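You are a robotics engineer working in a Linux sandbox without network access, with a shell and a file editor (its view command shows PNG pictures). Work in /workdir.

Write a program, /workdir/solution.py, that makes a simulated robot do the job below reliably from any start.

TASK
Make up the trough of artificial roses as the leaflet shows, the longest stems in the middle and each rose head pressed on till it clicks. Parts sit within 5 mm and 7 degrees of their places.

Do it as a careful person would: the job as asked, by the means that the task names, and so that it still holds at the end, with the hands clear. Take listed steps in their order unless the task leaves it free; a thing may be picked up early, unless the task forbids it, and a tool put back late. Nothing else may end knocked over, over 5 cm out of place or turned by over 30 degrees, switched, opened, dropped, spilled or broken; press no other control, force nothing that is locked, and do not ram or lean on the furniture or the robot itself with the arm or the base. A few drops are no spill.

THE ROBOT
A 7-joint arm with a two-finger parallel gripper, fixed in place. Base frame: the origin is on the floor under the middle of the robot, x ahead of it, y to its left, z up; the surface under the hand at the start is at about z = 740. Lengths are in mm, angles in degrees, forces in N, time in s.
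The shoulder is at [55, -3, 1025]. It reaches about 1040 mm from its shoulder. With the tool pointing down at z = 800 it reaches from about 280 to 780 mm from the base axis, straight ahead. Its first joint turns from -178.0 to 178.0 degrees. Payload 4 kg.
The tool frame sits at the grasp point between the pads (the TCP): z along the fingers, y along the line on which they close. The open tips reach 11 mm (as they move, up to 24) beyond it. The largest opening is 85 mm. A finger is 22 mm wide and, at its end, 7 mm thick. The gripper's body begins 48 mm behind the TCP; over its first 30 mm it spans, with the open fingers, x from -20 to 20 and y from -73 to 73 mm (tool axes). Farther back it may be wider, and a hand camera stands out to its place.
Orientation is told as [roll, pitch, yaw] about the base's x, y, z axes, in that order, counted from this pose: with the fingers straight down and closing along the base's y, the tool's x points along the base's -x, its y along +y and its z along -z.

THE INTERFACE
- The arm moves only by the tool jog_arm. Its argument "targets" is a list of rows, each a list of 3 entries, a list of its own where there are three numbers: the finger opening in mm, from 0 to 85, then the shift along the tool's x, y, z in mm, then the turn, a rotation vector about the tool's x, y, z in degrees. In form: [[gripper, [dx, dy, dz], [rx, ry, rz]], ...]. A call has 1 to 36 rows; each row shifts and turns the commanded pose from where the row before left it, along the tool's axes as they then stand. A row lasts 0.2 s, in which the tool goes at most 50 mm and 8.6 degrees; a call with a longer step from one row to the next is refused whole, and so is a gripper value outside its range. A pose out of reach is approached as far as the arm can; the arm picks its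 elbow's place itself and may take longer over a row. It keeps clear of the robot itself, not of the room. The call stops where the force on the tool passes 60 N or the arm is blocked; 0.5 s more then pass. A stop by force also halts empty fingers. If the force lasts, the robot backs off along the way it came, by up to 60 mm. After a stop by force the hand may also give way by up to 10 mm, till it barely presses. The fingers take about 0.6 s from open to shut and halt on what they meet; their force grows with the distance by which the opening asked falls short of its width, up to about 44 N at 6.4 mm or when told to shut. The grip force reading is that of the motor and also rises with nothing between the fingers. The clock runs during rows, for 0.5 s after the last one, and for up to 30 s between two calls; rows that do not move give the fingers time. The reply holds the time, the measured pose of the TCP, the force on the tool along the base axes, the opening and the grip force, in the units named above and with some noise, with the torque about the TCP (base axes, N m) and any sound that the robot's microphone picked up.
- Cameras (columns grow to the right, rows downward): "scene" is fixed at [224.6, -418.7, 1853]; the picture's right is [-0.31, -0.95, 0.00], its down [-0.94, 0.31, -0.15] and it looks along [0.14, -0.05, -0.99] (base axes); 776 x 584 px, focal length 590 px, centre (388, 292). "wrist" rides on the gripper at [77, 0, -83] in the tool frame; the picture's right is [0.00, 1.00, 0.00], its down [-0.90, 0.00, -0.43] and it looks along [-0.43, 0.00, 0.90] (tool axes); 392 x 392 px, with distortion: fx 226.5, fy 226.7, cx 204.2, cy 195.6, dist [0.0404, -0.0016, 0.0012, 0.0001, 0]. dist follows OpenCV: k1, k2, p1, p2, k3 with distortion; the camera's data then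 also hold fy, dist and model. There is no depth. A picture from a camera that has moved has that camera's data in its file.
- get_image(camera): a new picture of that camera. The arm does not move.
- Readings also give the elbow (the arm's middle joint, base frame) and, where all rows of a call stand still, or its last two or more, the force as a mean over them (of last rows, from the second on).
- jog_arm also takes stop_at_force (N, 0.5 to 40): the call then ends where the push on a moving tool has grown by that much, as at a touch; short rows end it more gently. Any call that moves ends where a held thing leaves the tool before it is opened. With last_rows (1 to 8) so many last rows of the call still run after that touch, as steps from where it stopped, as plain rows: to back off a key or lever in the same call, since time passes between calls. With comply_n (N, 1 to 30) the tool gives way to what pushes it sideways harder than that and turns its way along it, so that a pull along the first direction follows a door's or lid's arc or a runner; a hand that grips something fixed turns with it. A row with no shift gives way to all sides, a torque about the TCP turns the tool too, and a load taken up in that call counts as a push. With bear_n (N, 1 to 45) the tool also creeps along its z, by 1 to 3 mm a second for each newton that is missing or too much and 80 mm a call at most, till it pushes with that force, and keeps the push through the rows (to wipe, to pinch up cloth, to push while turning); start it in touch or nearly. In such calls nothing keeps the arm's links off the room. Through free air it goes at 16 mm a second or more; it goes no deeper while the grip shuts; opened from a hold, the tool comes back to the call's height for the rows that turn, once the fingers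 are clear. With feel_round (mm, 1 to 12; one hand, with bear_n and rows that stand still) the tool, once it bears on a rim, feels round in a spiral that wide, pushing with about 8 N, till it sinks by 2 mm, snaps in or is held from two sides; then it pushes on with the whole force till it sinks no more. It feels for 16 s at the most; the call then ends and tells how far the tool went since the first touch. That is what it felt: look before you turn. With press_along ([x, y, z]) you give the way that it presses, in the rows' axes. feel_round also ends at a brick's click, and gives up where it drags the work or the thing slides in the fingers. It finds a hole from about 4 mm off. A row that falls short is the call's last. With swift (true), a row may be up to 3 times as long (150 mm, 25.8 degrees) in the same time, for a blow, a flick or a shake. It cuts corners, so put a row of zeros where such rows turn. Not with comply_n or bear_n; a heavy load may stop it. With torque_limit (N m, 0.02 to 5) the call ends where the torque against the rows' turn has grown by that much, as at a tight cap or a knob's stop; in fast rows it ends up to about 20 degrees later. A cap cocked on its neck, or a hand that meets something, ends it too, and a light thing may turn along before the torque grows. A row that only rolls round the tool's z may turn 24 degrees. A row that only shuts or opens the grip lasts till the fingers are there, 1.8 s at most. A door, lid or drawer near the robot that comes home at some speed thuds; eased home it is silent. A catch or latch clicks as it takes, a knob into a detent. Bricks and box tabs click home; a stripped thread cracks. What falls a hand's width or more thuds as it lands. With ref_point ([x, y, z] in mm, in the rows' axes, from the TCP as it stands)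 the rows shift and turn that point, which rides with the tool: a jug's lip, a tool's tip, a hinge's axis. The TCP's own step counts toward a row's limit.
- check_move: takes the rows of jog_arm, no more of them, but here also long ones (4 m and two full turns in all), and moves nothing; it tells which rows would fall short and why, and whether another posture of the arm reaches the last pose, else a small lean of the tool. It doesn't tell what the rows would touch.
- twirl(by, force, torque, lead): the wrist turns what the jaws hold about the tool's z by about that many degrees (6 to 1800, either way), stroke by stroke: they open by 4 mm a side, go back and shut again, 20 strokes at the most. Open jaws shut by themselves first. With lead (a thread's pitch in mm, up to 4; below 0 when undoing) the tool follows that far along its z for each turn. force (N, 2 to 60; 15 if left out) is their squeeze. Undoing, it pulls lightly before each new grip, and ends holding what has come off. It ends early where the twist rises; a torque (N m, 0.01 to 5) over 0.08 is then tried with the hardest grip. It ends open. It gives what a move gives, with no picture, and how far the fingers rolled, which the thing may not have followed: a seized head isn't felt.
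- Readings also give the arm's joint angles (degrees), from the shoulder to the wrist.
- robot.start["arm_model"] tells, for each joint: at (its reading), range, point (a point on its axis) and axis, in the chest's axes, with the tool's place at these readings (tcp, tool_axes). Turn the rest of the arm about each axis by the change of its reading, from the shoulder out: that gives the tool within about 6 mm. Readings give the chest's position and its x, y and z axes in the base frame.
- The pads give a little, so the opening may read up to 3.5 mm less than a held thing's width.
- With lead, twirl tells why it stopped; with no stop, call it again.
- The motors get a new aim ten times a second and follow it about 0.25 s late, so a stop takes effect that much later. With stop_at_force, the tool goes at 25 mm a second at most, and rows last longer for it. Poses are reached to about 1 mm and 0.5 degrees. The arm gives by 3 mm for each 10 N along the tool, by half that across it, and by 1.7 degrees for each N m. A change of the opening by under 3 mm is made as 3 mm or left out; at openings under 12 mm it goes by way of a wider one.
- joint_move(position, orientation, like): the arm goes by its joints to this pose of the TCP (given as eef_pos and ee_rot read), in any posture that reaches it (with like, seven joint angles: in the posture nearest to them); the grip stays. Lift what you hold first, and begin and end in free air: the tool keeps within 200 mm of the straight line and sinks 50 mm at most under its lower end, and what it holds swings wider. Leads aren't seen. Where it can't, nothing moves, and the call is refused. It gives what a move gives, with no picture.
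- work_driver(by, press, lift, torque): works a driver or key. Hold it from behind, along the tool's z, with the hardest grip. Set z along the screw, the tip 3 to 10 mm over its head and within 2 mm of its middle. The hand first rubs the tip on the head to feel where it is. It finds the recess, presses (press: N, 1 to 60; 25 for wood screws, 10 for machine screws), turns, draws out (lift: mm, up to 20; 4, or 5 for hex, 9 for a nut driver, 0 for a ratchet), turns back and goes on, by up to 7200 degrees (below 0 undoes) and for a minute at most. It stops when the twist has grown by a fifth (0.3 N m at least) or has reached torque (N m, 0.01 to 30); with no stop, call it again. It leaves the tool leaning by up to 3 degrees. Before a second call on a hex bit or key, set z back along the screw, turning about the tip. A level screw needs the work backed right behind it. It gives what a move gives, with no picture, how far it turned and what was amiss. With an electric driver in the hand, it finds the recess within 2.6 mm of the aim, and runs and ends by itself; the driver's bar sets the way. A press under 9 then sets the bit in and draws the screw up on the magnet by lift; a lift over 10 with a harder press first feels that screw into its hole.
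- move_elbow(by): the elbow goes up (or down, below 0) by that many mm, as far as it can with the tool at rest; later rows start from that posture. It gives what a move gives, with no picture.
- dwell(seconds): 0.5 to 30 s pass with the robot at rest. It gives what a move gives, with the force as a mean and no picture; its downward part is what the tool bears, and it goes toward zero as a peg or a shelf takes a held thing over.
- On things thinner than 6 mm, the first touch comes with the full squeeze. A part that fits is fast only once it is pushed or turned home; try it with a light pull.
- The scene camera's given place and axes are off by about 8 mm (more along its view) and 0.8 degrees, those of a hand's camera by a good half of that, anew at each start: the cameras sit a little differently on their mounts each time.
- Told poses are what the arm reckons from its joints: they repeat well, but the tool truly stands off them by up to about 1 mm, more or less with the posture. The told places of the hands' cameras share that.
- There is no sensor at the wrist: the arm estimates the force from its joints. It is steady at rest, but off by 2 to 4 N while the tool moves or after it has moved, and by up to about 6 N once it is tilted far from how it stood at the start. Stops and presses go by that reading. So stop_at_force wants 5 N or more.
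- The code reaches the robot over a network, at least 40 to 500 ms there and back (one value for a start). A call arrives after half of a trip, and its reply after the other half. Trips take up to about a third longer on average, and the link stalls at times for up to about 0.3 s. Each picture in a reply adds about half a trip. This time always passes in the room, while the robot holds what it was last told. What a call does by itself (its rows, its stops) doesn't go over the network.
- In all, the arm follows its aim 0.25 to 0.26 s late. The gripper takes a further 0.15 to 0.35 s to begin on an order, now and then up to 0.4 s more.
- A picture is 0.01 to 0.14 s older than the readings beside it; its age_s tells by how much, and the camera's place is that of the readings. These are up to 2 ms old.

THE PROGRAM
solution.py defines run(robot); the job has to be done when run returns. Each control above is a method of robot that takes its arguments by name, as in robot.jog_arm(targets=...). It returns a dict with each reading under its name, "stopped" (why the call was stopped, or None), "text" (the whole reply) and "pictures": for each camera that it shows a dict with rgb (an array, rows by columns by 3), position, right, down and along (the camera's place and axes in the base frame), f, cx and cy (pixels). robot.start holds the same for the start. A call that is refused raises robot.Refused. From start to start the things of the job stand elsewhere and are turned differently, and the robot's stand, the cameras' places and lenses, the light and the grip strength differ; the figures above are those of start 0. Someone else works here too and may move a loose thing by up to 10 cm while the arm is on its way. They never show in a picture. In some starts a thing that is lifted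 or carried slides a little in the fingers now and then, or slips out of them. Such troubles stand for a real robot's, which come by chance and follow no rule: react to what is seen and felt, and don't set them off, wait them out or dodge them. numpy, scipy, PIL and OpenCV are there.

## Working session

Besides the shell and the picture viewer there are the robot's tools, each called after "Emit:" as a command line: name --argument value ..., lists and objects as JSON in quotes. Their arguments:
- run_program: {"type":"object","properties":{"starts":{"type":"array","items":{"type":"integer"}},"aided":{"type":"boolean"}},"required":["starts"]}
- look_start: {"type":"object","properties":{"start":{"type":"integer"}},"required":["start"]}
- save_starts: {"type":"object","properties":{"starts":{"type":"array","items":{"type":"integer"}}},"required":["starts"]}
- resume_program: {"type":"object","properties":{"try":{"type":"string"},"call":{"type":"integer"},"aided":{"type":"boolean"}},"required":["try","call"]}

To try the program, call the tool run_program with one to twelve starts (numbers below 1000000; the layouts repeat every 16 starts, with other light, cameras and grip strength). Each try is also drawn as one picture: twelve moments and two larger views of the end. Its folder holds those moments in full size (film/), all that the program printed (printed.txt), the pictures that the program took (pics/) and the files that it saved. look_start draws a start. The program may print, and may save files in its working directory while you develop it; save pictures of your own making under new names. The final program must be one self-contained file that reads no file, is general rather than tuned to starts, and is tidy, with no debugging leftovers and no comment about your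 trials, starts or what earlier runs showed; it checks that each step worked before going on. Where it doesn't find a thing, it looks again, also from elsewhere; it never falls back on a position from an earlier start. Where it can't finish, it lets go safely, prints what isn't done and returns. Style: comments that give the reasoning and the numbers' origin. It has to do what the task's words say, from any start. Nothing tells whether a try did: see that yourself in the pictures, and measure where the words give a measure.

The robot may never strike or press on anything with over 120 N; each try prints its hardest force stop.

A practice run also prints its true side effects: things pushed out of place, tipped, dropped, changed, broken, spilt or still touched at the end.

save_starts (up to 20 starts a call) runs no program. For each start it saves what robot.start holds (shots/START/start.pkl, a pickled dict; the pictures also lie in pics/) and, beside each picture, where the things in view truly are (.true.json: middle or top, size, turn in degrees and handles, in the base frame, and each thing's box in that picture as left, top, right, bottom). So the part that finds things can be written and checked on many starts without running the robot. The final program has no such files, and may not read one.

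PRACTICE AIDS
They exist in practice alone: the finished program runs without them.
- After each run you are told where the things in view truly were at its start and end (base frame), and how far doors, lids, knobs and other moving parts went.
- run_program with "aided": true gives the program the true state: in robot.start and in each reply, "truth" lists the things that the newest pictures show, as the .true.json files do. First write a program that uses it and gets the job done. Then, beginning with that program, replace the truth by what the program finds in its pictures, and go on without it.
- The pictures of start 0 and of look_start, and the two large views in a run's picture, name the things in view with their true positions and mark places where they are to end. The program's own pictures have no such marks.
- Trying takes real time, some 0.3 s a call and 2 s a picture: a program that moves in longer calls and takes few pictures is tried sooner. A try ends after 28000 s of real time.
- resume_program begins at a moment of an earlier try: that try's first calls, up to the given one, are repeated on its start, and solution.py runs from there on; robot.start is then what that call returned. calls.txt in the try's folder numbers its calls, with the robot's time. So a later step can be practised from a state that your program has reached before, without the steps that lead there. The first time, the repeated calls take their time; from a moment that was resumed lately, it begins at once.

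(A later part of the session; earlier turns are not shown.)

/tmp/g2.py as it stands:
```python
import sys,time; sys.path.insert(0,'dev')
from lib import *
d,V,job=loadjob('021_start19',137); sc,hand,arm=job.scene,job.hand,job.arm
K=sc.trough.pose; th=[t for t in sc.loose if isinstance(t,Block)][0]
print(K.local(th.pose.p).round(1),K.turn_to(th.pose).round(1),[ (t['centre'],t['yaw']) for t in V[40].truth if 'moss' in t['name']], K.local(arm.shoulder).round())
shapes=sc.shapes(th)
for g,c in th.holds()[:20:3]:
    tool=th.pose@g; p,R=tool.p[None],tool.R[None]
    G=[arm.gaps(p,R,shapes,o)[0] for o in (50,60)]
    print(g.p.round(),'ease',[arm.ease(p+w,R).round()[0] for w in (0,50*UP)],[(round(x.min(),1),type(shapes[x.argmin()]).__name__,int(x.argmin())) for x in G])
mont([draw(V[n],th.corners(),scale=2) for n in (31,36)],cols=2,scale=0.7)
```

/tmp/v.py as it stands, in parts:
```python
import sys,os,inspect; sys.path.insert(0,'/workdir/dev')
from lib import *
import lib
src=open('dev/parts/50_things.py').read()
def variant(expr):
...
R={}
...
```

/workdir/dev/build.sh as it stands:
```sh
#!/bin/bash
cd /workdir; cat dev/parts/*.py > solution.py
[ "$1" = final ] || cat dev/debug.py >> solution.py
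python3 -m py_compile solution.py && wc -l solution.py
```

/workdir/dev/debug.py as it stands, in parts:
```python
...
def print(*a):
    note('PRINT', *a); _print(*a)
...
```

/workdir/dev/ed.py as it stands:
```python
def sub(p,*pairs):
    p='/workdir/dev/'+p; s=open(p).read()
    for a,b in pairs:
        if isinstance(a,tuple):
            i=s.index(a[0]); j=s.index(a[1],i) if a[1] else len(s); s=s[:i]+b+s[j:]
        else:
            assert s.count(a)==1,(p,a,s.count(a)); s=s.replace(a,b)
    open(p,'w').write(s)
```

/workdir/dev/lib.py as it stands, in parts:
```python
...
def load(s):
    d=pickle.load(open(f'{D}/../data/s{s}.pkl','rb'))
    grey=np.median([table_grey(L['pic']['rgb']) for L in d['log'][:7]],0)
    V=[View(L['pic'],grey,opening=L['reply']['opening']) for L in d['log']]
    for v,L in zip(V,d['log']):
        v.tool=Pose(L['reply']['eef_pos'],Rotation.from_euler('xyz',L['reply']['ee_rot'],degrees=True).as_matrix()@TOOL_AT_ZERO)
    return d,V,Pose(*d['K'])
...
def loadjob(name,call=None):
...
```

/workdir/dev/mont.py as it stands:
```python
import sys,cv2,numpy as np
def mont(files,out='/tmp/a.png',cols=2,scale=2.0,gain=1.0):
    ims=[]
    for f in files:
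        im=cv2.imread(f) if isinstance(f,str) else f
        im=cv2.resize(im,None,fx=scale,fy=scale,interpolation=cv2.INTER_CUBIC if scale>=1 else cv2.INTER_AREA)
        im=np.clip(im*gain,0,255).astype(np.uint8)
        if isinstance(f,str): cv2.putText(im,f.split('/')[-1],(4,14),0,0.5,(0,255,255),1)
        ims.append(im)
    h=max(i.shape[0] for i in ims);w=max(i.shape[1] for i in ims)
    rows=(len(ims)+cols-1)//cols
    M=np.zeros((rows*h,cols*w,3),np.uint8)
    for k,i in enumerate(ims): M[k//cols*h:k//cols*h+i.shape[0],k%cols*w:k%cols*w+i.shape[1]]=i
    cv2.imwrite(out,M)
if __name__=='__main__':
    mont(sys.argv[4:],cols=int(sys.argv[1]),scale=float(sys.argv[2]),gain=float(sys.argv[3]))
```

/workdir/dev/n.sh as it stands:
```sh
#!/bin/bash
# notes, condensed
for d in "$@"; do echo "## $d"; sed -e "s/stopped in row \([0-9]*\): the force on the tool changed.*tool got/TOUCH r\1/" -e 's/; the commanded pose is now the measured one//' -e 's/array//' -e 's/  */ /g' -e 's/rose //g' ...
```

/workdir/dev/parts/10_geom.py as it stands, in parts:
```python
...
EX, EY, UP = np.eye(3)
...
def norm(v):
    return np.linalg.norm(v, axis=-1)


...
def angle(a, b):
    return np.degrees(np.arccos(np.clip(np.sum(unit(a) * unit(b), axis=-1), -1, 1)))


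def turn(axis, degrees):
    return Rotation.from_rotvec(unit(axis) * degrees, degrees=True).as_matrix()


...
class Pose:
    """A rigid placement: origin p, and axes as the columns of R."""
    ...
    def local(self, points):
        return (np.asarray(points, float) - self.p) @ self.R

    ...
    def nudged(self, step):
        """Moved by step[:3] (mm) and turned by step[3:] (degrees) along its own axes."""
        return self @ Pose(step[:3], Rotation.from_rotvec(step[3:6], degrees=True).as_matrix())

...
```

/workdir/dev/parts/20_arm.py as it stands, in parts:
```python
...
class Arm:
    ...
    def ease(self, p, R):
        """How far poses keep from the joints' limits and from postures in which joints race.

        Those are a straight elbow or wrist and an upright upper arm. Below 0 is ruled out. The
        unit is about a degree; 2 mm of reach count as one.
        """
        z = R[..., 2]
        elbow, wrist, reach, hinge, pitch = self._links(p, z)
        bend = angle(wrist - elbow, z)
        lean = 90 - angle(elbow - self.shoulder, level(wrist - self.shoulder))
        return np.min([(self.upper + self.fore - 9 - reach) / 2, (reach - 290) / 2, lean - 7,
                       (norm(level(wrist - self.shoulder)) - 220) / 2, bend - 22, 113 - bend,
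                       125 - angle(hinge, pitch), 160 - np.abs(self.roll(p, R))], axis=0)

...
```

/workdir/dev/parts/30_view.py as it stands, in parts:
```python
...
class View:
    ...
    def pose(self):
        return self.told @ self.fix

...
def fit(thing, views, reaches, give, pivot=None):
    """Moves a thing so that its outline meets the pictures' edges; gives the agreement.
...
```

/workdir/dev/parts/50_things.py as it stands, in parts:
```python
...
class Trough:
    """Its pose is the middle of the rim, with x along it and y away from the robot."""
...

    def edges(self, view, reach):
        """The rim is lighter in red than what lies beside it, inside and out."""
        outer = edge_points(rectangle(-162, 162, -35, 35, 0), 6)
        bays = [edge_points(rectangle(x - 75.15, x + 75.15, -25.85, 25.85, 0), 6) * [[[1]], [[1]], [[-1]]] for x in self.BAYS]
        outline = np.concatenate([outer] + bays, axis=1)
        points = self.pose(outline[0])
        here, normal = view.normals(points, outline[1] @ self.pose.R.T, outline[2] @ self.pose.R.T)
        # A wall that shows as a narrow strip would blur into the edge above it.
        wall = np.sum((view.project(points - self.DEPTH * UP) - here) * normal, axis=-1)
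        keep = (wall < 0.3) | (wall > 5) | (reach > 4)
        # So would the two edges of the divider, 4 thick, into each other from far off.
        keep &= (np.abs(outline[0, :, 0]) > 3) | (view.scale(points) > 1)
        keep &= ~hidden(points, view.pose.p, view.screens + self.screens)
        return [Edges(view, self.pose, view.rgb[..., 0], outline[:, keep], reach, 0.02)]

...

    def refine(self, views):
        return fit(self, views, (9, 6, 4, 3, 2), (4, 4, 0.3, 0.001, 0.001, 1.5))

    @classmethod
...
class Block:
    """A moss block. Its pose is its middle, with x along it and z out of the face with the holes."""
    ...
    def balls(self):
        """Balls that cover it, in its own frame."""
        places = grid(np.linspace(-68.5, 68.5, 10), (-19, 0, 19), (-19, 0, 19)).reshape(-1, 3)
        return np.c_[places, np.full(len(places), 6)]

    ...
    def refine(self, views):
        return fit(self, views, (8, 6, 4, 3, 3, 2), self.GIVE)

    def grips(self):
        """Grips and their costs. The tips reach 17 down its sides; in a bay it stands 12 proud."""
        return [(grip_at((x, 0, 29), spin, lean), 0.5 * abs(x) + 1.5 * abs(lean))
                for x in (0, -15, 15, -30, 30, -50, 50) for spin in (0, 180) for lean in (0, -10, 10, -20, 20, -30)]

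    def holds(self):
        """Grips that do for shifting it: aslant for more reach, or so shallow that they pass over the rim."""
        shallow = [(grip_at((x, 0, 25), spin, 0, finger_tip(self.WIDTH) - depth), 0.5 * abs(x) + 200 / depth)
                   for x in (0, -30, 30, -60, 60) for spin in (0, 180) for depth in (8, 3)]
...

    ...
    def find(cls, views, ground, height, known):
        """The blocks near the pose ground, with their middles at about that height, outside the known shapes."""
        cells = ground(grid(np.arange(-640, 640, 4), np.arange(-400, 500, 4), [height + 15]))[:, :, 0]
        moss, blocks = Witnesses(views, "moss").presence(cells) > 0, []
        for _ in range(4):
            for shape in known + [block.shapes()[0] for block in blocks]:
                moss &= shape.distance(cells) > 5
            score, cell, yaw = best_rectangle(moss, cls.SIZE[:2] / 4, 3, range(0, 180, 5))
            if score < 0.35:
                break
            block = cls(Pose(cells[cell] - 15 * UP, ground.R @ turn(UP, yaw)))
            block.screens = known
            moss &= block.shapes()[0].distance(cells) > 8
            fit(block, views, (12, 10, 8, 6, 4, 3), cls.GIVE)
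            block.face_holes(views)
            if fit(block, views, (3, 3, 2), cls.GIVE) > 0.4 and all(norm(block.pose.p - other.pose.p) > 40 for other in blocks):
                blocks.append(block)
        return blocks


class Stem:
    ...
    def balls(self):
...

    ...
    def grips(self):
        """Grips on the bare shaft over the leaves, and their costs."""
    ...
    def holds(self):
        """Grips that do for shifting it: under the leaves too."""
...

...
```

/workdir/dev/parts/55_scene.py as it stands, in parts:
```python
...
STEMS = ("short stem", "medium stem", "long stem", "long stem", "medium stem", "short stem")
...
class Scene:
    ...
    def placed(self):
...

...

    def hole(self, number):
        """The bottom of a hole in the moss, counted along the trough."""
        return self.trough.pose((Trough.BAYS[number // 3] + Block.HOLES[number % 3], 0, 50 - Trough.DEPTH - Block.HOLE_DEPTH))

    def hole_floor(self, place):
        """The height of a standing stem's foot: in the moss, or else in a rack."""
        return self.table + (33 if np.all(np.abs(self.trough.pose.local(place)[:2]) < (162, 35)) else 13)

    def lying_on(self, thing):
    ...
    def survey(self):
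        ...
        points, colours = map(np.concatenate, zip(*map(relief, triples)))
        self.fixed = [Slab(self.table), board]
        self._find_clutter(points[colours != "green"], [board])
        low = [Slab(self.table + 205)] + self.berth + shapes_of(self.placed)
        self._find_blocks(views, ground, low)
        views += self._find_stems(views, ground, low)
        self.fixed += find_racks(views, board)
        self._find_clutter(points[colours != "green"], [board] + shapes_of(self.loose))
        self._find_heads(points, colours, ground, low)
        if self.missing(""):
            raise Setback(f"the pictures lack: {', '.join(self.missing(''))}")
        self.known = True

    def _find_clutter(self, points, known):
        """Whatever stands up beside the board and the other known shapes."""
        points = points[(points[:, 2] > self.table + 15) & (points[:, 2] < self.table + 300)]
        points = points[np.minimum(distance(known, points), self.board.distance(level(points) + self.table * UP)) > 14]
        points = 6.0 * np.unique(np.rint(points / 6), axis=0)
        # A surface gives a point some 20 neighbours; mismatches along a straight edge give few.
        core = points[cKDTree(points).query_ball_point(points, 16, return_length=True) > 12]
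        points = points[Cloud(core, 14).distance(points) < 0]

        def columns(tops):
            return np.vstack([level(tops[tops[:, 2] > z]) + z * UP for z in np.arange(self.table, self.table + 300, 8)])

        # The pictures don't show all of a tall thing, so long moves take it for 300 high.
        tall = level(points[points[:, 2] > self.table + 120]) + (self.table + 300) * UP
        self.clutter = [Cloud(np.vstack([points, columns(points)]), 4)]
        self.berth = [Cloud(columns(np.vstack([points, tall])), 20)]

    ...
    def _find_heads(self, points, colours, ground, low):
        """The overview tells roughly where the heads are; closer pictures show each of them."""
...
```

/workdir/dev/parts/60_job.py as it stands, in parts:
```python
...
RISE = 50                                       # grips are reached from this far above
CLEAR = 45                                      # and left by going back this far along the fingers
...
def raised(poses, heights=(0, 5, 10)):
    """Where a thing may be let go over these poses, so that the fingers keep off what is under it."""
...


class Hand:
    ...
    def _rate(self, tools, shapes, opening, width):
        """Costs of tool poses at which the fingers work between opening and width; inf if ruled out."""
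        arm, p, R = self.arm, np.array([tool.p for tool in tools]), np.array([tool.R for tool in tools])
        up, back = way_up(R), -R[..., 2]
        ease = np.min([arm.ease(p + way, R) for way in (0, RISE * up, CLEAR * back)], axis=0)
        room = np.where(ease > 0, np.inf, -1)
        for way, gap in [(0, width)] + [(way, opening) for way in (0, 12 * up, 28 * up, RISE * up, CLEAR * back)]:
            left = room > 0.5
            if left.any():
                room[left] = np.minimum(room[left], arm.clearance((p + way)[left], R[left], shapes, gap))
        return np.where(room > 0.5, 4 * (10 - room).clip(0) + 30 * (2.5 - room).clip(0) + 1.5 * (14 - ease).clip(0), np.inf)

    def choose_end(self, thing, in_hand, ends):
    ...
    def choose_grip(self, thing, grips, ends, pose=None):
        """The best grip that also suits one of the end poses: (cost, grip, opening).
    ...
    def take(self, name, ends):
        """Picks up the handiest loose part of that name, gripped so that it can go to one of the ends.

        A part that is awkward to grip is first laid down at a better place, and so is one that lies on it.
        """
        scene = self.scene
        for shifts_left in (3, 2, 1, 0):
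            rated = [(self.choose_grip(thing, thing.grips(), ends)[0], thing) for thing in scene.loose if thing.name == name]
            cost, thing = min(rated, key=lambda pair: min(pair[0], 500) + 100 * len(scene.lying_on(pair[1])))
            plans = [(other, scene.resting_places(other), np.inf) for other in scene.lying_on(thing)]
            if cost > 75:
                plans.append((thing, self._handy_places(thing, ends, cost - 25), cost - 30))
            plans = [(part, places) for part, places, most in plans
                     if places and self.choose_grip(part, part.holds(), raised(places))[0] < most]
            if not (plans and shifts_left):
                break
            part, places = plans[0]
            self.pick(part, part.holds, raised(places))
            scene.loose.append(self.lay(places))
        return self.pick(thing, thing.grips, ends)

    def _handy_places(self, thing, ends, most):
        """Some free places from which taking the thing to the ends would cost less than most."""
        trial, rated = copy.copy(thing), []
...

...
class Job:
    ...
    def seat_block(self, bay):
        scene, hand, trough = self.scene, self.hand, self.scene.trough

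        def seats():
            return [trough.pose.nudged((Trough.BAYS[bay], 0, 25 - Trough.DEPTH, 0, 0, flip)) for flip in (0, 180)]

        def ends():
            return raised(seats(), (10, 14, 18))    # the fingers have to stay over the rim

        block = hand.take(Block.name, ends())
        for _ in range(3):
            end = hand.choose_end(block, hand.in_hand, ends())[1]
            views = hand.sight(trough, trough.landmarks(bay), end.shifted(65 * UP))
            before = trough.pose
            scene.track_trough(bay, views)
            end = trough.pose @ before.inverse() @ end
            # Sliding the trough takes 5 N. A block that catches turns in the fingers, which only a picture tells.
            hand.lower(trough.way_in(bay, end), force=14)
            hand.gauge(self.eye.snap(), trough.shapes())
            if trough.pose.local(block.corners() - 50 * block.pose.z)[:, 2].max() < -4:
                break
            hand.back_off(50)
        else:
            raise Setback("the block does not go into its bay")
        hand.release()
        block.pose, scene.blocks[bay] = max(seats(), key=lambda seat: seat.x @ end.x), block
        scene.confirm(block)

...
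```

View /tmp/a.png

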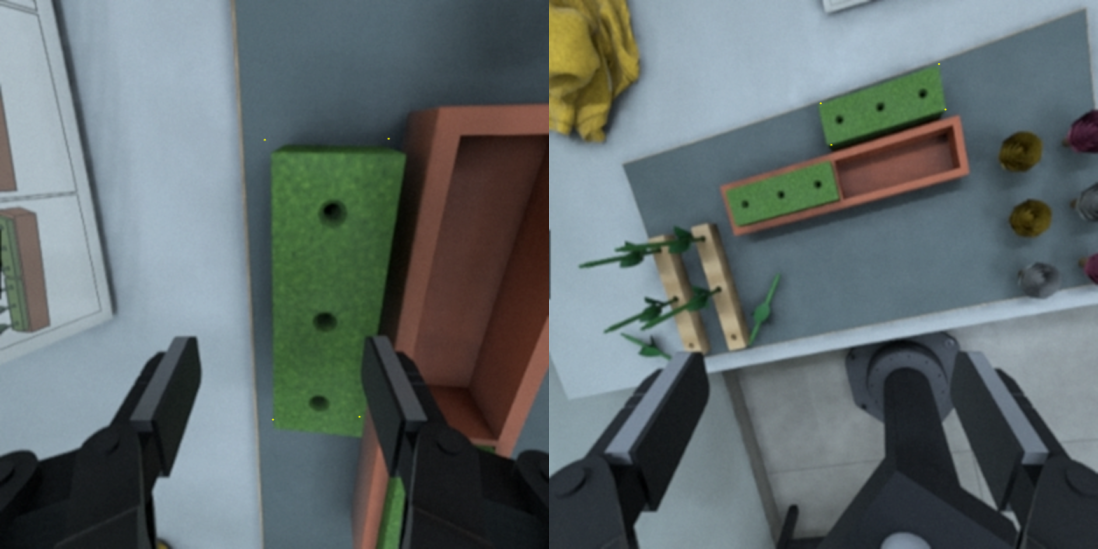

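```bash
cd /workdir && python3 - <<'E'
import sys; sys.path.insert(0,'/workdir/dev')
from ed import sub
sub('parts/50_things.py',
("""    def refine(self, views):
        return fit(self, views, (8, 6, 4, 3, 3, 2), self.GIVE)
""",'''    def refine(self, views, reaches=(8, 6, 4, 3, 3, 2)):
        """Fits it to the pictures: level, unless a slant suits them clearly better."""
        agreed, slanted = fit(self, views, reaches, self.GIVE), self.pose
        upper = max([*slanted.R.T, *-slanted.R.T], key=lambda axis: axis[2])
        self.pose = Pose(slanted.p, turn(np.cross(upper, UP), angle(upper, UP)) @ slanted.R)
        flat = fit(self, views, (4, 3, 3, 2), (20, 20, 20, 0.001, 0.001, 10), Pose(slanted.p))
        if flat < agreed - 0.12:
            self.pose = slanted
        return max(flat, agreed)
'''),
("if fit(block, views, (3, 3, 2), cls.GIVE) > 0.4 and","if block.refine(views, (3, 3, 2)) > 0.4 and"))
sub('parts/55_scene.py',
("""    def hole(self, number):""",'''    def seats(self, bay):
        """A block's two poses in a bay."""
        return [self.trough.pose.nudged((Trough.BAYS[bay], 0, 25 - Trough.DEPTH, 0, 0, flip)) for flip in (0, 180)]

    def hole(self, number):'''),
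("""        self._find_heads(points, colours, ground, low)
        if self.missing""","""        self._find_heads(points, colours, ground, low)
        self._adopt()
        if self.missing"""),
("""    def _find_clutter(""",'''    def _adopt(self):
        """Blocks and stems that have turned up in their places count as placed."""
        def claim(parts, place, name, pose, near):
            for thing in self.loose:
                if thing.name == name and norm(thing.pose.p - pose.p) < near and angle(thing.pose.z, UP) < 5:
                    parts[place] = thing
                    self.loose.remove(thing)

        for bay in (0, 1):
            claim(self.blocks, bay, Block.name, self.seats(bay)[0], 5)
        for hole, name in enumerate(STEMS):
            claim(self.stems, hole, name, Pose(self.hole(hole)), 6)

    def _find_clutter('''))
sub('parts/60_job.py',
("""        def seats():
            return [trough.pose.nudged((Trough.BAYS[bay], 0, 25 - Trough.DEPTH, 0, 0, flip)) for flip in (0, 180)]

        def ends():
            return raised(seats(), (10, 14, 18))""","""        def ends():
            return raised(scene.seats(bay), (10, 14, 18))"""),
("max(seats(), key","max(scene.seats(bay), key"))
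E
python3 /tmp/v.py; cat dev/slides.py | head -30; python3 dev/slides.py 021_start{18,19,20,22,24,25,26,28,29,30,31} | cut -c1-140 | head -40
```

```text
('loose', 'now', 0.001) 88 q min 0.55 xy [0.9 1.4 2.2] z [-2.7 -0.3  1.5] tilt [0.  1.6 3.3] off 
('loose', 'now', 0.3) 88 q min 0.72 xy [0.8 1.5 2.1] z [-0.9  0.3  2.6] tilt [0.  0.3 2. ] off 
('seat2', 'now', 0.001) 15 q min 0.76 xy [0.7 1.2 1.3] z [-1.  -0.4  0.3] tilt [0.  0.3 2.8] off [1.1 1.8 2.3]
('seat2', 'now', 0.3) 15 q min 0.78 xy [0.8 1.7 2.3] z [-2.2 -0.8  2.4] tilt [0.  1.  4.4] off [1.4 3.2 5.3]
import pickle,numpy as np,sys,glob
from scipy.spatial.transform import Rotation
Z=np.diag([-1.,1,-1])
for f in sys.argv[1:]:
    d=pickle.load(open(f'/workdir/runs/{f}/log.pkl','rb')); prev=None; holds=0; out=[]
    for c,n,tr,r in d['track']:
        if r['clock'] is None or not tr: continue
        if r['grip_force']<15 or r['opening']<3: prev=None; continue
        R=Rotation.from_euler('xyz',r['ee_rot'],degrees=True).as_matrix()@Z
        word='stem' if r['opening']<15 else 'head' if r['opening']<46 else 'block'
        T=[t for t in tr if word in t['name']]
        if not T: continue
        loc=[(np.array(t['centre'])-r['eef_pos'])@R for t in T]
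        k=int(np.argmin([np.linalg.norm(l-(prev[1] if prev else 0)) for l in loc])); l=loc[k]
        if np.linalg.norm(l)>100: continue
        if prev is None: holds+=1; c0=c
        elif 2.5<np.linalg.norm(l-prev[1])<40: out.append(f"  {c} (grip {c0}) {word} d_tool{(l-prev[1]).round(0)} world{(R@(l-prev[1])).round(0)} tilt {T[k]['tilt']} z {prev[2]}->{r['eef_pos'][2]}")
        prev=(c,l,r['eef_pos'][2])
    print(f,'holds',holds); print('\n'.join(out[:14]))
021_start18 holds 1

021_start19 holds 1

021_start20 holds 4

021_start22 holds 16
  62 (grip 60) block d_tool[-0.  0.  6.] world[-0.  0. -6.] tilt 0 z 842.8->893.8
  592 (grip 587) head d_tool[ 2. -0.  3.] world[ 0.  1. -4.] tilt 1 z 1015.9->1016.7
021_start24 holds 5

021_start25 holds 6

021_start26 holds 5
  597 (grip 567) block d_tool[-0.  0. -3.] world[-1. -0.  2.] tilt 7 z 866.4->861.1
021_start28 holds 1

021_start29 holds 15
  676 (grip 648) head d_tool[-11.  -0. -22.] world[-1.  1. 24.] tilt 74 z 1028.1->991.1
  679 (grip 648) head d_tool[  3.  -0. -10.] world[-6. -4.  8.] tilt 127 z 991.1->993.6
021_start30 holds 4

021_start31 holds 18
```

```bash
cd /workdir && python3 - <<'E'
import sys; sys.path.insert(0,'/workdir/dev')
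from ed import sub
sub('parts/55_scene.py',
("""    def hole_floor(self, place):
        \"\"\"The height of a standing stem's foot: in the moss, or else in a rack.\"\"\"
        return self.table + (33 if np.all(np.abs(self.trough.pose.local(place)[:2]) < (162, 35)) else 13)
""","""    def hole_floor(self, place):
        \"\"\"The height of a standing stem's foot: in the moss, or else in a rack.\"\"\"
        return self.table + (33 if self.trough.under(place) else 13)
"""))
sub('parts/50_things.py',
("""    def edges(self, view, reach):
        \"\"\"The rim is lighter""","""    def under(self, points):
        \"\"\"Whether it stands under any of the points.\"\"\"
        return np.all(np.abs(self.pose.local(points)[..., :2]) < (self.LENGTH / 2, self.WIDTH / 2), axis=-1).any()

    def edges(self, view, reach):
        \"\"\"The rim is lighter"""))
sub('parts/60_job.py',
("""            rated = [(self.choose_grip(thing, thing.grips(), ends)[0], thing) for thing in scene.loose if thing.name == name]
""","""            things = [thing for thing in scene.loose if thing.name == name]
            in_the_way = [thing for thing in things if scene.trough.under(thing.pose(thing.balls()[:, :3]))]
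            rated = [(self.choose_grip(thing, thing.grips(), ends)[0], thing) for thing in in_the_way or things]
"""))
E
echo "021_start19 137" > dev/resume.txt; dev/build.sh; ls dev/trial.py 2>/dev/null
```

```text
2201 solution.py
```

Emit:
resume_program --try "021_start19" --call 137 --aided true

```text
start 19: the program ran to its end; ended at 650 s after 266 calls; force stops 0; side effects: none; picture: runs/022_start19/film.png
truly, at the start (base frame, mm): moss block middle [416.0, -351.0, 774.0], turned -19.0 degrees; moss block middle [483.0, -617.0, 774.0], turned -135.0 degrees; short stem middle [621.0, -81.0, 756.0], turned 88.0 degrees; medium stem middle [621.0, -202.0, 831.0], turned -135.0 degrees; long stem middle [625.0, -314.0, 845.0], turned -135.0 degrees; long stem middle [568.0, -255.0, 846.0], turned -135.0 degrees; medium stem middle [677.0, -258.0, 831.0], turned -135.0 degrees; short stem middle [491.0, -259.0, 765.0], turned -172.0 degrees; yellow rose head middle [255.0, -566.0, 787.0], turned -135.0 degrees; pink rose head middle [258.0, -675.0, 787.0], turned -135.0 degrees; white rose head middle [198.0, -509.0, 787.0], turned -135.0 degrees; white rose head middle [202.0, -619.0, 787.0], turned -135.0 degrees; pink rose head middle [145.0, -562.0, 787.0], turned -135.0 degrees; yellow rose head middle [311.0, -622.0, 787.0], turned -135.0 degrees; flower kit board middle [449.0, -449.0, 758.0], turned -135.0 degrees; flower trough middle [486.0, -486.0, 772.0], turned -135.0 degrees
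truly, at the end (base frame, mm): moss block middle [540.0, -432.0, 782.0], turned -135.0 degrees; moss block middle [483.0, -587.0, 774.0], turned -135.0 degrees; short stem middle [621.0, -81.0, 756.0], turned 88.0 degrees; medium stem middle [621.0, -202.0, 831.0], turned -135.0 degrees; long stem middle [625.0, -314.0, 845.0], turned -135.0 degrees; long stem middle [568.0, -255.0, 846.0], turned -135.0 degrees; medium stem middle [677.0, -258.0, 831.0], turned -135.0 degrees; short stem middle [491.0, -259.0, 765.0], turned -172.0 degrees; yellow rose head middle [255.0, -566.0, 787.0], turned -135.0 degrees; pink rose head middle [258.0, -675.0, 787.0], turned -135.0 degrees; white rose head middle [198.0, -509.0, 787.0], turned -135.0 degrees; white rose head middle [202.0, -619.0, 787.0], turned -135.0 degrees; pink rose head middle [145.0, -562.0, 787.0], turned -135.0 degrees; yellow rose head middle [311.0, -622.0, 787.0], turned -135.0 degrees; flower kit board middle [449.0, -449.0, 758.0], turned -135.0 degrees; flower trough middle [486.0, -486.0, 772.0], turned -135.0 degrees
Setback: the moss block can't be reached.
Setback: the moss block can't be reached.
Setback: the moss block can't be reached.
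Setback: the moss block can't be reached.
Setback: the moss block can't be reached.
Setback: the moss block can't be reached.
Not done. Not in place: moss block, short stem, short stem, medium stem, medium stem, long stem, long stem, yellow rose head, yellow rose head, pink rose head, pink rose head, white rose head, white rose head.
pics 98 calls 403 cpu 103 wall 533 clock 645.5
```

```bash
cd /workdir && sed -i "s/loadjob('021_start19',137)/loadjob('022_start19')/; s/^mont.*//; s/\[:20:3\]/[:20:2]/" /tmp/g2.py && python3 /tmp/g2.py | sed 's/np.float64//g'
```

```text
[ 72.8  69.5 -22.7] [-0.  -0.  -0.9] [([540.0, -432.0, 782.0], -135.0), ([483.0, -587.0, 774.0], -135.0)] [ -45. -645.  230.]
[ 0.  0. 38.] ease [(-2.0), (-6.0)] [((2.0), 'Box', 5), ((-3.0), 'Box', 5)]
[ 0.  0. 38.] ease [(-2.0), (-6.0)] [((2.0), 'Box', 5), ((-3.0), 'Box', 5)]
[-30.   0.  38.] ease [(0.0), (-4.0)] [((2.4), 'Box', 5), ((-2.6), 'Box', 5)]
[-30.   0.  38.] ease [(0.0), (-4.0)] [((2.4), 'Box', 5), ((-2.6), 'Box', 5)]
[30.  0. 38.] ease [(-4.0), (-8.0)] [((1.5), 'Box', 5), ((-3.5), 'Box', 5)]
[30.  0. 38.] ease [(-4.0), (-8.0)] [((1.5), 'Box', 5), ((-3.5), 'Box', 5)]
[-60.   0.  38.] ease [(1.0), (-3.0)] [((2.9), 'Box', 5), ((-2.1), 'Box', 5)]
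[-60.   0.  38.] ease [(1.0), (-3.0)] [((2.9), 'Box', 5), ((-2.1), 'Box', 5)]
[60.  0. 38.] ease [(-7.0), (-11.0)] [((1.1), 'Box', 5), ((-3.6), 'Box', 5)]
[60.  0. 38.] ease [(-7.0), (-11.0)] [((1.1), 'Box', 5), ((-3.6), 'Box', 5)]
```

```bash
cd /workdir && cat > dev/moves.py <<'E'
"""things that jumped while the hand was empty"""
import pickle,numpy as np,sys,glob,os
seen=set()
for f in sys.argv[1:] or sorted(os.listdir('/workdir/runs')):
    try: d=pickle.load(open(f'/workdir/runs/{f}/log.pkl','rb')); tk=d['track']
    except Exception: continue
    last={}; held=-99; tr0=None; out=[]
    for c,n,tr,r in tk:
        if r['grip_force'] and r['grip_force']>15: held=c
        for t in tr or []:
            if 'trough' in t['name']: tr0=t
        for name in {t['name'] for t in tr or []}:
            now=[t for t in tr if t['name']==name]
            known=last.setdefault(name,[])
            for t in now:
                if not known or min(np.linalg.norm(np.subtract(t['centre'],k['centre'])) for k,_ in known)>6:
                    full=len(known)>=(1 if 'trough' in name or 'board' in name else 2)
                    if full and c-held>2 and tr0:
                        gone=[(k,cc) for k,cc in known if cc>held and all(np.linalg.norm(np.subtract(x['centre'],k['centre']))>6 for x in now)]
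                        if gone:
                            k=min(gone,key=lambda k:np.linalg.norm(np.subtract(t['centre'],k[0]['centre'])))[0]
                            dv=np.subtract(t['centre'],k['centre'])
                            a=np.radians(tr0['yaw']); rel=np.subtract(t['centre'],tr0['centre'])
                            if np.linalg.norm(dv)<112 and (f.split('_')[1],name) not in seen:
                                seen.add((f.split('_')[1],name)); print(f,c,name,dv,'turn',t['yaw']-k['yaw'],'uv',np.round([rel[0]*np.cos(a)+rel[1]*np.sin(a),-rel[0]*np.sin(a)+rel[1]*np.cos(a)]),'yaw',t['yaw']-tr0['yaw'])
                    known.append((t,c))
                else:
                    i=int(np.argmin([np.linalg.norm(np.subtract(t['centre'],k['centre'])) for k,_ in known])); known[i]=(t,c)
E
python3 dev/moves.py; ls runs | sed 's/.*start//' | sort -nu | wc -l
```

```text
019_start4 53 moss block [32. 45.  0.] turn 1.0 uv [ -14. -136.] yaw 92.0
021_start19 89 moss block [ 0. 30.  0.] turn 0.0 uv [74. 69.] yaw 0.0
021_start26 381 moss block [-44.  31.   0.] turn 0.0 uv [-125. -152.] yaw -7.0
021_start29 716 white rose head [-25. 107.  -8.] turn -19.0 uv [ 484. -373.] yaw 112.0
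021_start31 1175 white rose head [ 21. -11.   0.] turn 36.0 uv [   1. -152.] yaw 162.0
27
```

```bash
cd /workdir && ls runs/021_start31 runs/021_start31/film; python3 -c "
from PIL import Image; im=Image.open('runs/021_start31/film.png'); print(im.size); w,h=im.size; im.crop((0,int(h*0.58),w,h)).save('/tmp/a.png')"
```

```text
runs/021_start31:
calls.txt
film
film.png
log.pkl
notes.txt
pics
printed.txt
solution.py

runs/021_start31/film:
00_0s.png
01_56s.png
02_106s.png
03_170s.png
04_270s.png
05_422s.png
06_686s.png
07_846s.png
08_1043s.png
09_1288s.png
10_1585s.png
11_1857s.png
(1280, 1000)
```

View /tmp/a.png

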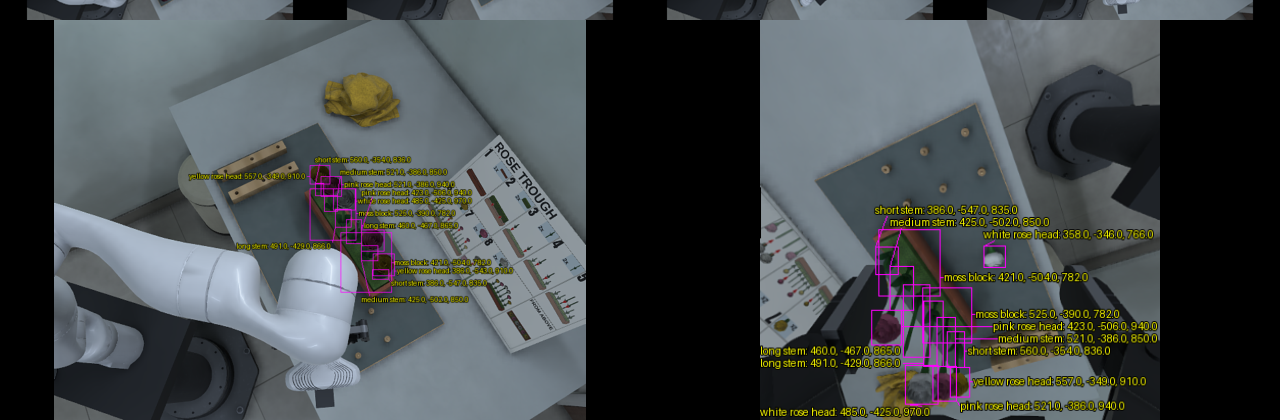

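```bash
cd /workdir && python3 - <<'E'
import sys; sys.path.insert(0,'/workdir/dev')
from ed import sub
sub('parts/60_job.py',
("""        ease = np.min([arm.ease(p + way, R) for way in (0, RISE * up, CLEAR * back)], axis=0)
        room = np.where(ease > 0, np.inf, -1)
""","""        ease = np.min([arm.ease(p + way, R) for way in (0, RISE * up, CLEAR * back)], axis=0)
        room = np.where(ease > -4, np.inf, -1)  # as a last resort, right up to the limit
"""),
("""        return np.where(room > 0.5, 4 * (10 - room).clip(0) + 30 * (2.5 - room).clip(0) + 1.5 * (14 - ease).clip(0), np.inf)
""","""        costs = 4 * (10 - room).clip(0) + 30 * (2.5 - room).clip(0) + 1.5 * (14 - ease).clip(0) + 60 * (-ease).clip(0)
        return np.where(room > 0.5, costs, np.inf)
"""))
sub('parts/20_arm.py',("Those are a straight elbow or wrist and an upright upper arm. Below 0 is ruled out. The\n        unit is about a degree; 2 mm of reach count as one.",
"Those are a straight elbow or wrist and an upright upper arm. Below 0 is to be shunned, and\n        the reach ends at -4.5. The unit is about a degree; 2 mm of reach count as one."))
E
cat > /tmp/g2.py <<'E'
import sys,time; sys.path.insert(0,'dev')
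from lib import *
d,V,job=loadjob('022_start19'); sc,hand,arm=job.scene,job.hand,job.arm
K=sc.trough.pose; th=[t for t in sc.loose if isinstance(t,Block)][0]
ends=raised(sc.seats(1),(10,14,18))
print(hand.choose_grip(th,th.grips(),ends)[0])
P=hand._handy_places(th,ends,np.inf); r=hand.choose_grip(th,th.holds(),raised(P)); print(len(P),r[0],r[1] and r[1].p,r[2])
E
python3 /tmp/g2.py; echo "022_start19 $(python3 -c "
import pickle; print(sorted(pickle.load(open('/workdir/runs/022_start19/log.pkl','rb'))['saves'])[1])")" | tee dev/resume.txt; dev/build.sh
```

```text
inf
36 346.97634129261996 [-60.           0.          43.09251335] 72
022_start19 187
2202 solution.py
```

Emit:
resume_program --try "022_start19" --call 187 --aided true

```text
start 19: the program ran to its end; ended at 1245 s after 515 calls; force stops 0; side effects: none; picture: runs/023_start19/film.png
truly, at the start (base frame, mm): moss block middle [416.0, -351.0, 774.0], turned -19.0 degrees; moss block middle [483.0, -617.0, 774.0], turned -135.0 degrees; short stem middle [621.0, -81.0, 756.0], turned 88.0 degrees; medium stem middle [621.0, -202.0, 831.0], turned -135.0 degrees; long stem middle [625.0, -314.0, 845.0], turned -135.0 degrees; long stem middle [568.0, -255.0, 846.0], turned -135.0 degrees; medium stem middle [677.0, -258.0, 831.0], turned -135.0 degrees; short stem middle [491.0, -259.0, 765.0], turned -172.0 degrees; yellow rose head middle [255.0, -566.0, 787.0], turned -135.0 degrees; pink rose head middle [258.0, -675.0, 787.0], turned -135.0 degrees; white rose head middle [198.0, -509.0, 787.0], turned -135.0 degrees; white rose head middle [202.0, -619.0, 787.0], turned -135.0 degrees; pink rose head middle [145.0, -562.0, 787.0], turned -135.0 degrees; yellow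 rose head middle [311.0, -622.0, 787.0], turned -135.0 degrees; flower kit board middle [449.0, -449.0, 758.0], turned -135.0 degrees; flower trough middle [486.0, -486.0, 772.0], turned -135.0 degrees
truly, at the end (base frame, mm): moss block middle [540.0, -432.0, 782.0], turned -134.0 degrees; moss block middle [431.0, -541.0, 782.0], turned -135.0 degrees; short stem middle [572.0, -394.0, 835.0], turned 81.0 degrees; medium stem middle [544.0, -432.0, 850.0], turned -86.0 degrees; long stem middle [506.0, -472.0, 865.0], turned -143.0 degrees; long stem middle [472.0, -504.0, 865.0], turned -84.0 degrees; medium stem middle [427.0, -539.0, 850.0], turned 64.0 degrees; short stem middle [398.0, -574.0, 835.0], turned -50.0 degrees; yellow rose head middle [395.0, -577.0, 910.0], turned -90.0 degrees; pink rose head middle [540.0, -432.0, 940.0], turned -75.0 degrees; white rose head middle [468.0, -505.0, 970.0], turned 45.0 degrees; white rose head middle [504.0, -469.0, 970.0], turned -75.0 degrees; pink rose head middle [430.0, -540.0, 940.0], turned -105.0 degrees; yellow rose head middle [576.0, -394.0, 910.0], turned -135.0 degrees; flower kit board middle [449.0, -449.0, 758.0], turned -135.0 degrees; flower trough middle [485.0, -486.0, 772.0], turned -135.0 degrees
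truly, parts that move: pedal bin lid turns from 0 (shut) to 94 (open) degrees: -0 at the start, -0 to -0 on the way, -0 at the end
The trough is made up.
pics 115 calls 702 cpu 48 wall 1308 clock 1243.2
```

```bash
cd /workdir && cat runs/023_start19/printed.txt | cut -c1-200; ls runs/023_start19; dev/n.sh 023_start19 | head -22 | cut -c1-150; tail -3 runs/023_start19/calls.txt | cut -c1-200
```

```text
The trough is made up.
pics 115 calls 702 cpu 48 wall 1308 clock 1243.2
calls.txt
film
film.png
log.pkl
notes.txt
pics
printed.txt
solution.py
## 023_start19
[187|p-1] ===== seat_block 1 clock 294.5
[187|p-1] grip moss block inf None (85.0,) 0.0s
[187|p-1] grip moss block 278.0 (([-60., 0., 38.]), 0) (72,) 0.4s
[192|p1] measure 0 [0, 1] moss block err[-0. 0.1 -0.2] t0.0/0 q0.85 moved 1.4
[192|p1] grip moss block 320.0 (([-60., 0., 38.]), 0) (72,) 0.4s
[195|p2] measure 1 [0, 1, 2, 2, 2] moss block err[0.5 0.5 0.4] t0.0/0 q0.90 moved 0.9
[203|p3] jog_arm TOUCH r10 [-2. -1. 3.] [413.3, -371.8, 815.7] 50.0 []
[203|p3] lower left 2.8 force [-1.6 -0.8 2.6]
[206|p3] grip moss block 0.0 (([ 0., 0., 29.]), 0) (72,) 0.3s
[212|p5] measure 2 [4, 5] moss block err[ 0.6 -0.9 0.8] t0.0/0 q0.81 moved 0.4
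[212|p5] grip moss block 0.0 (([ 0., 0., 29.]), 0) (72,) 0.3s
[216|p6] measure 3 [4, 5, 6, 6, 6] moss block err[ 1.6 0.1 -0.8] t0.0/0 q0.92 moved 2.1
[222|p7] gauge 4 moss block err[0.6 0.1 0.7] t0.3/0 q0.78 tip moved [ 0.2 0.2 -1. ] [-0.2 -0.1 -0.2]
[224|p8] gauge 5 moss block err[0.8 0.6 0.1] t0.3/0 q0.78 tip moved [ 0. -0.3 0.1] [ 0.1 -0.1 0. ]
[224|p8] measure 6 [7, 8] trough err[-0.4 0. 0.4] t0.0/0 q0.98 moved 0.2
[228|p9] lower left -0.4 force [-0.4 -0.6 1.5]
[229|p10] gauge 7 moss block err[ 0.9 0.2 -0.5] t0.4/0 q0.78 tip moved [0.1 0.1 0.7] [ 0.1 0.4 -0.1]
[236|p12] measure 8 [11, 12] trough err[0.6 0.8 0.4] t0.0/0 q0.84 moved 0.8
[236|p12] confirm [11, 12] moss block err[1. 0.3 0.4] t0.0/0 True q0.95 off [-0.3 -1. -0.7]
[236|p12] ===== plant_stem 0 clock 387.7
[236|p12] grip short stem inf None (85.0,) 0.0s
700 1243.2 s jog_arm
701 1243.4 s get_image
702 1245.1 s jog_arm
```

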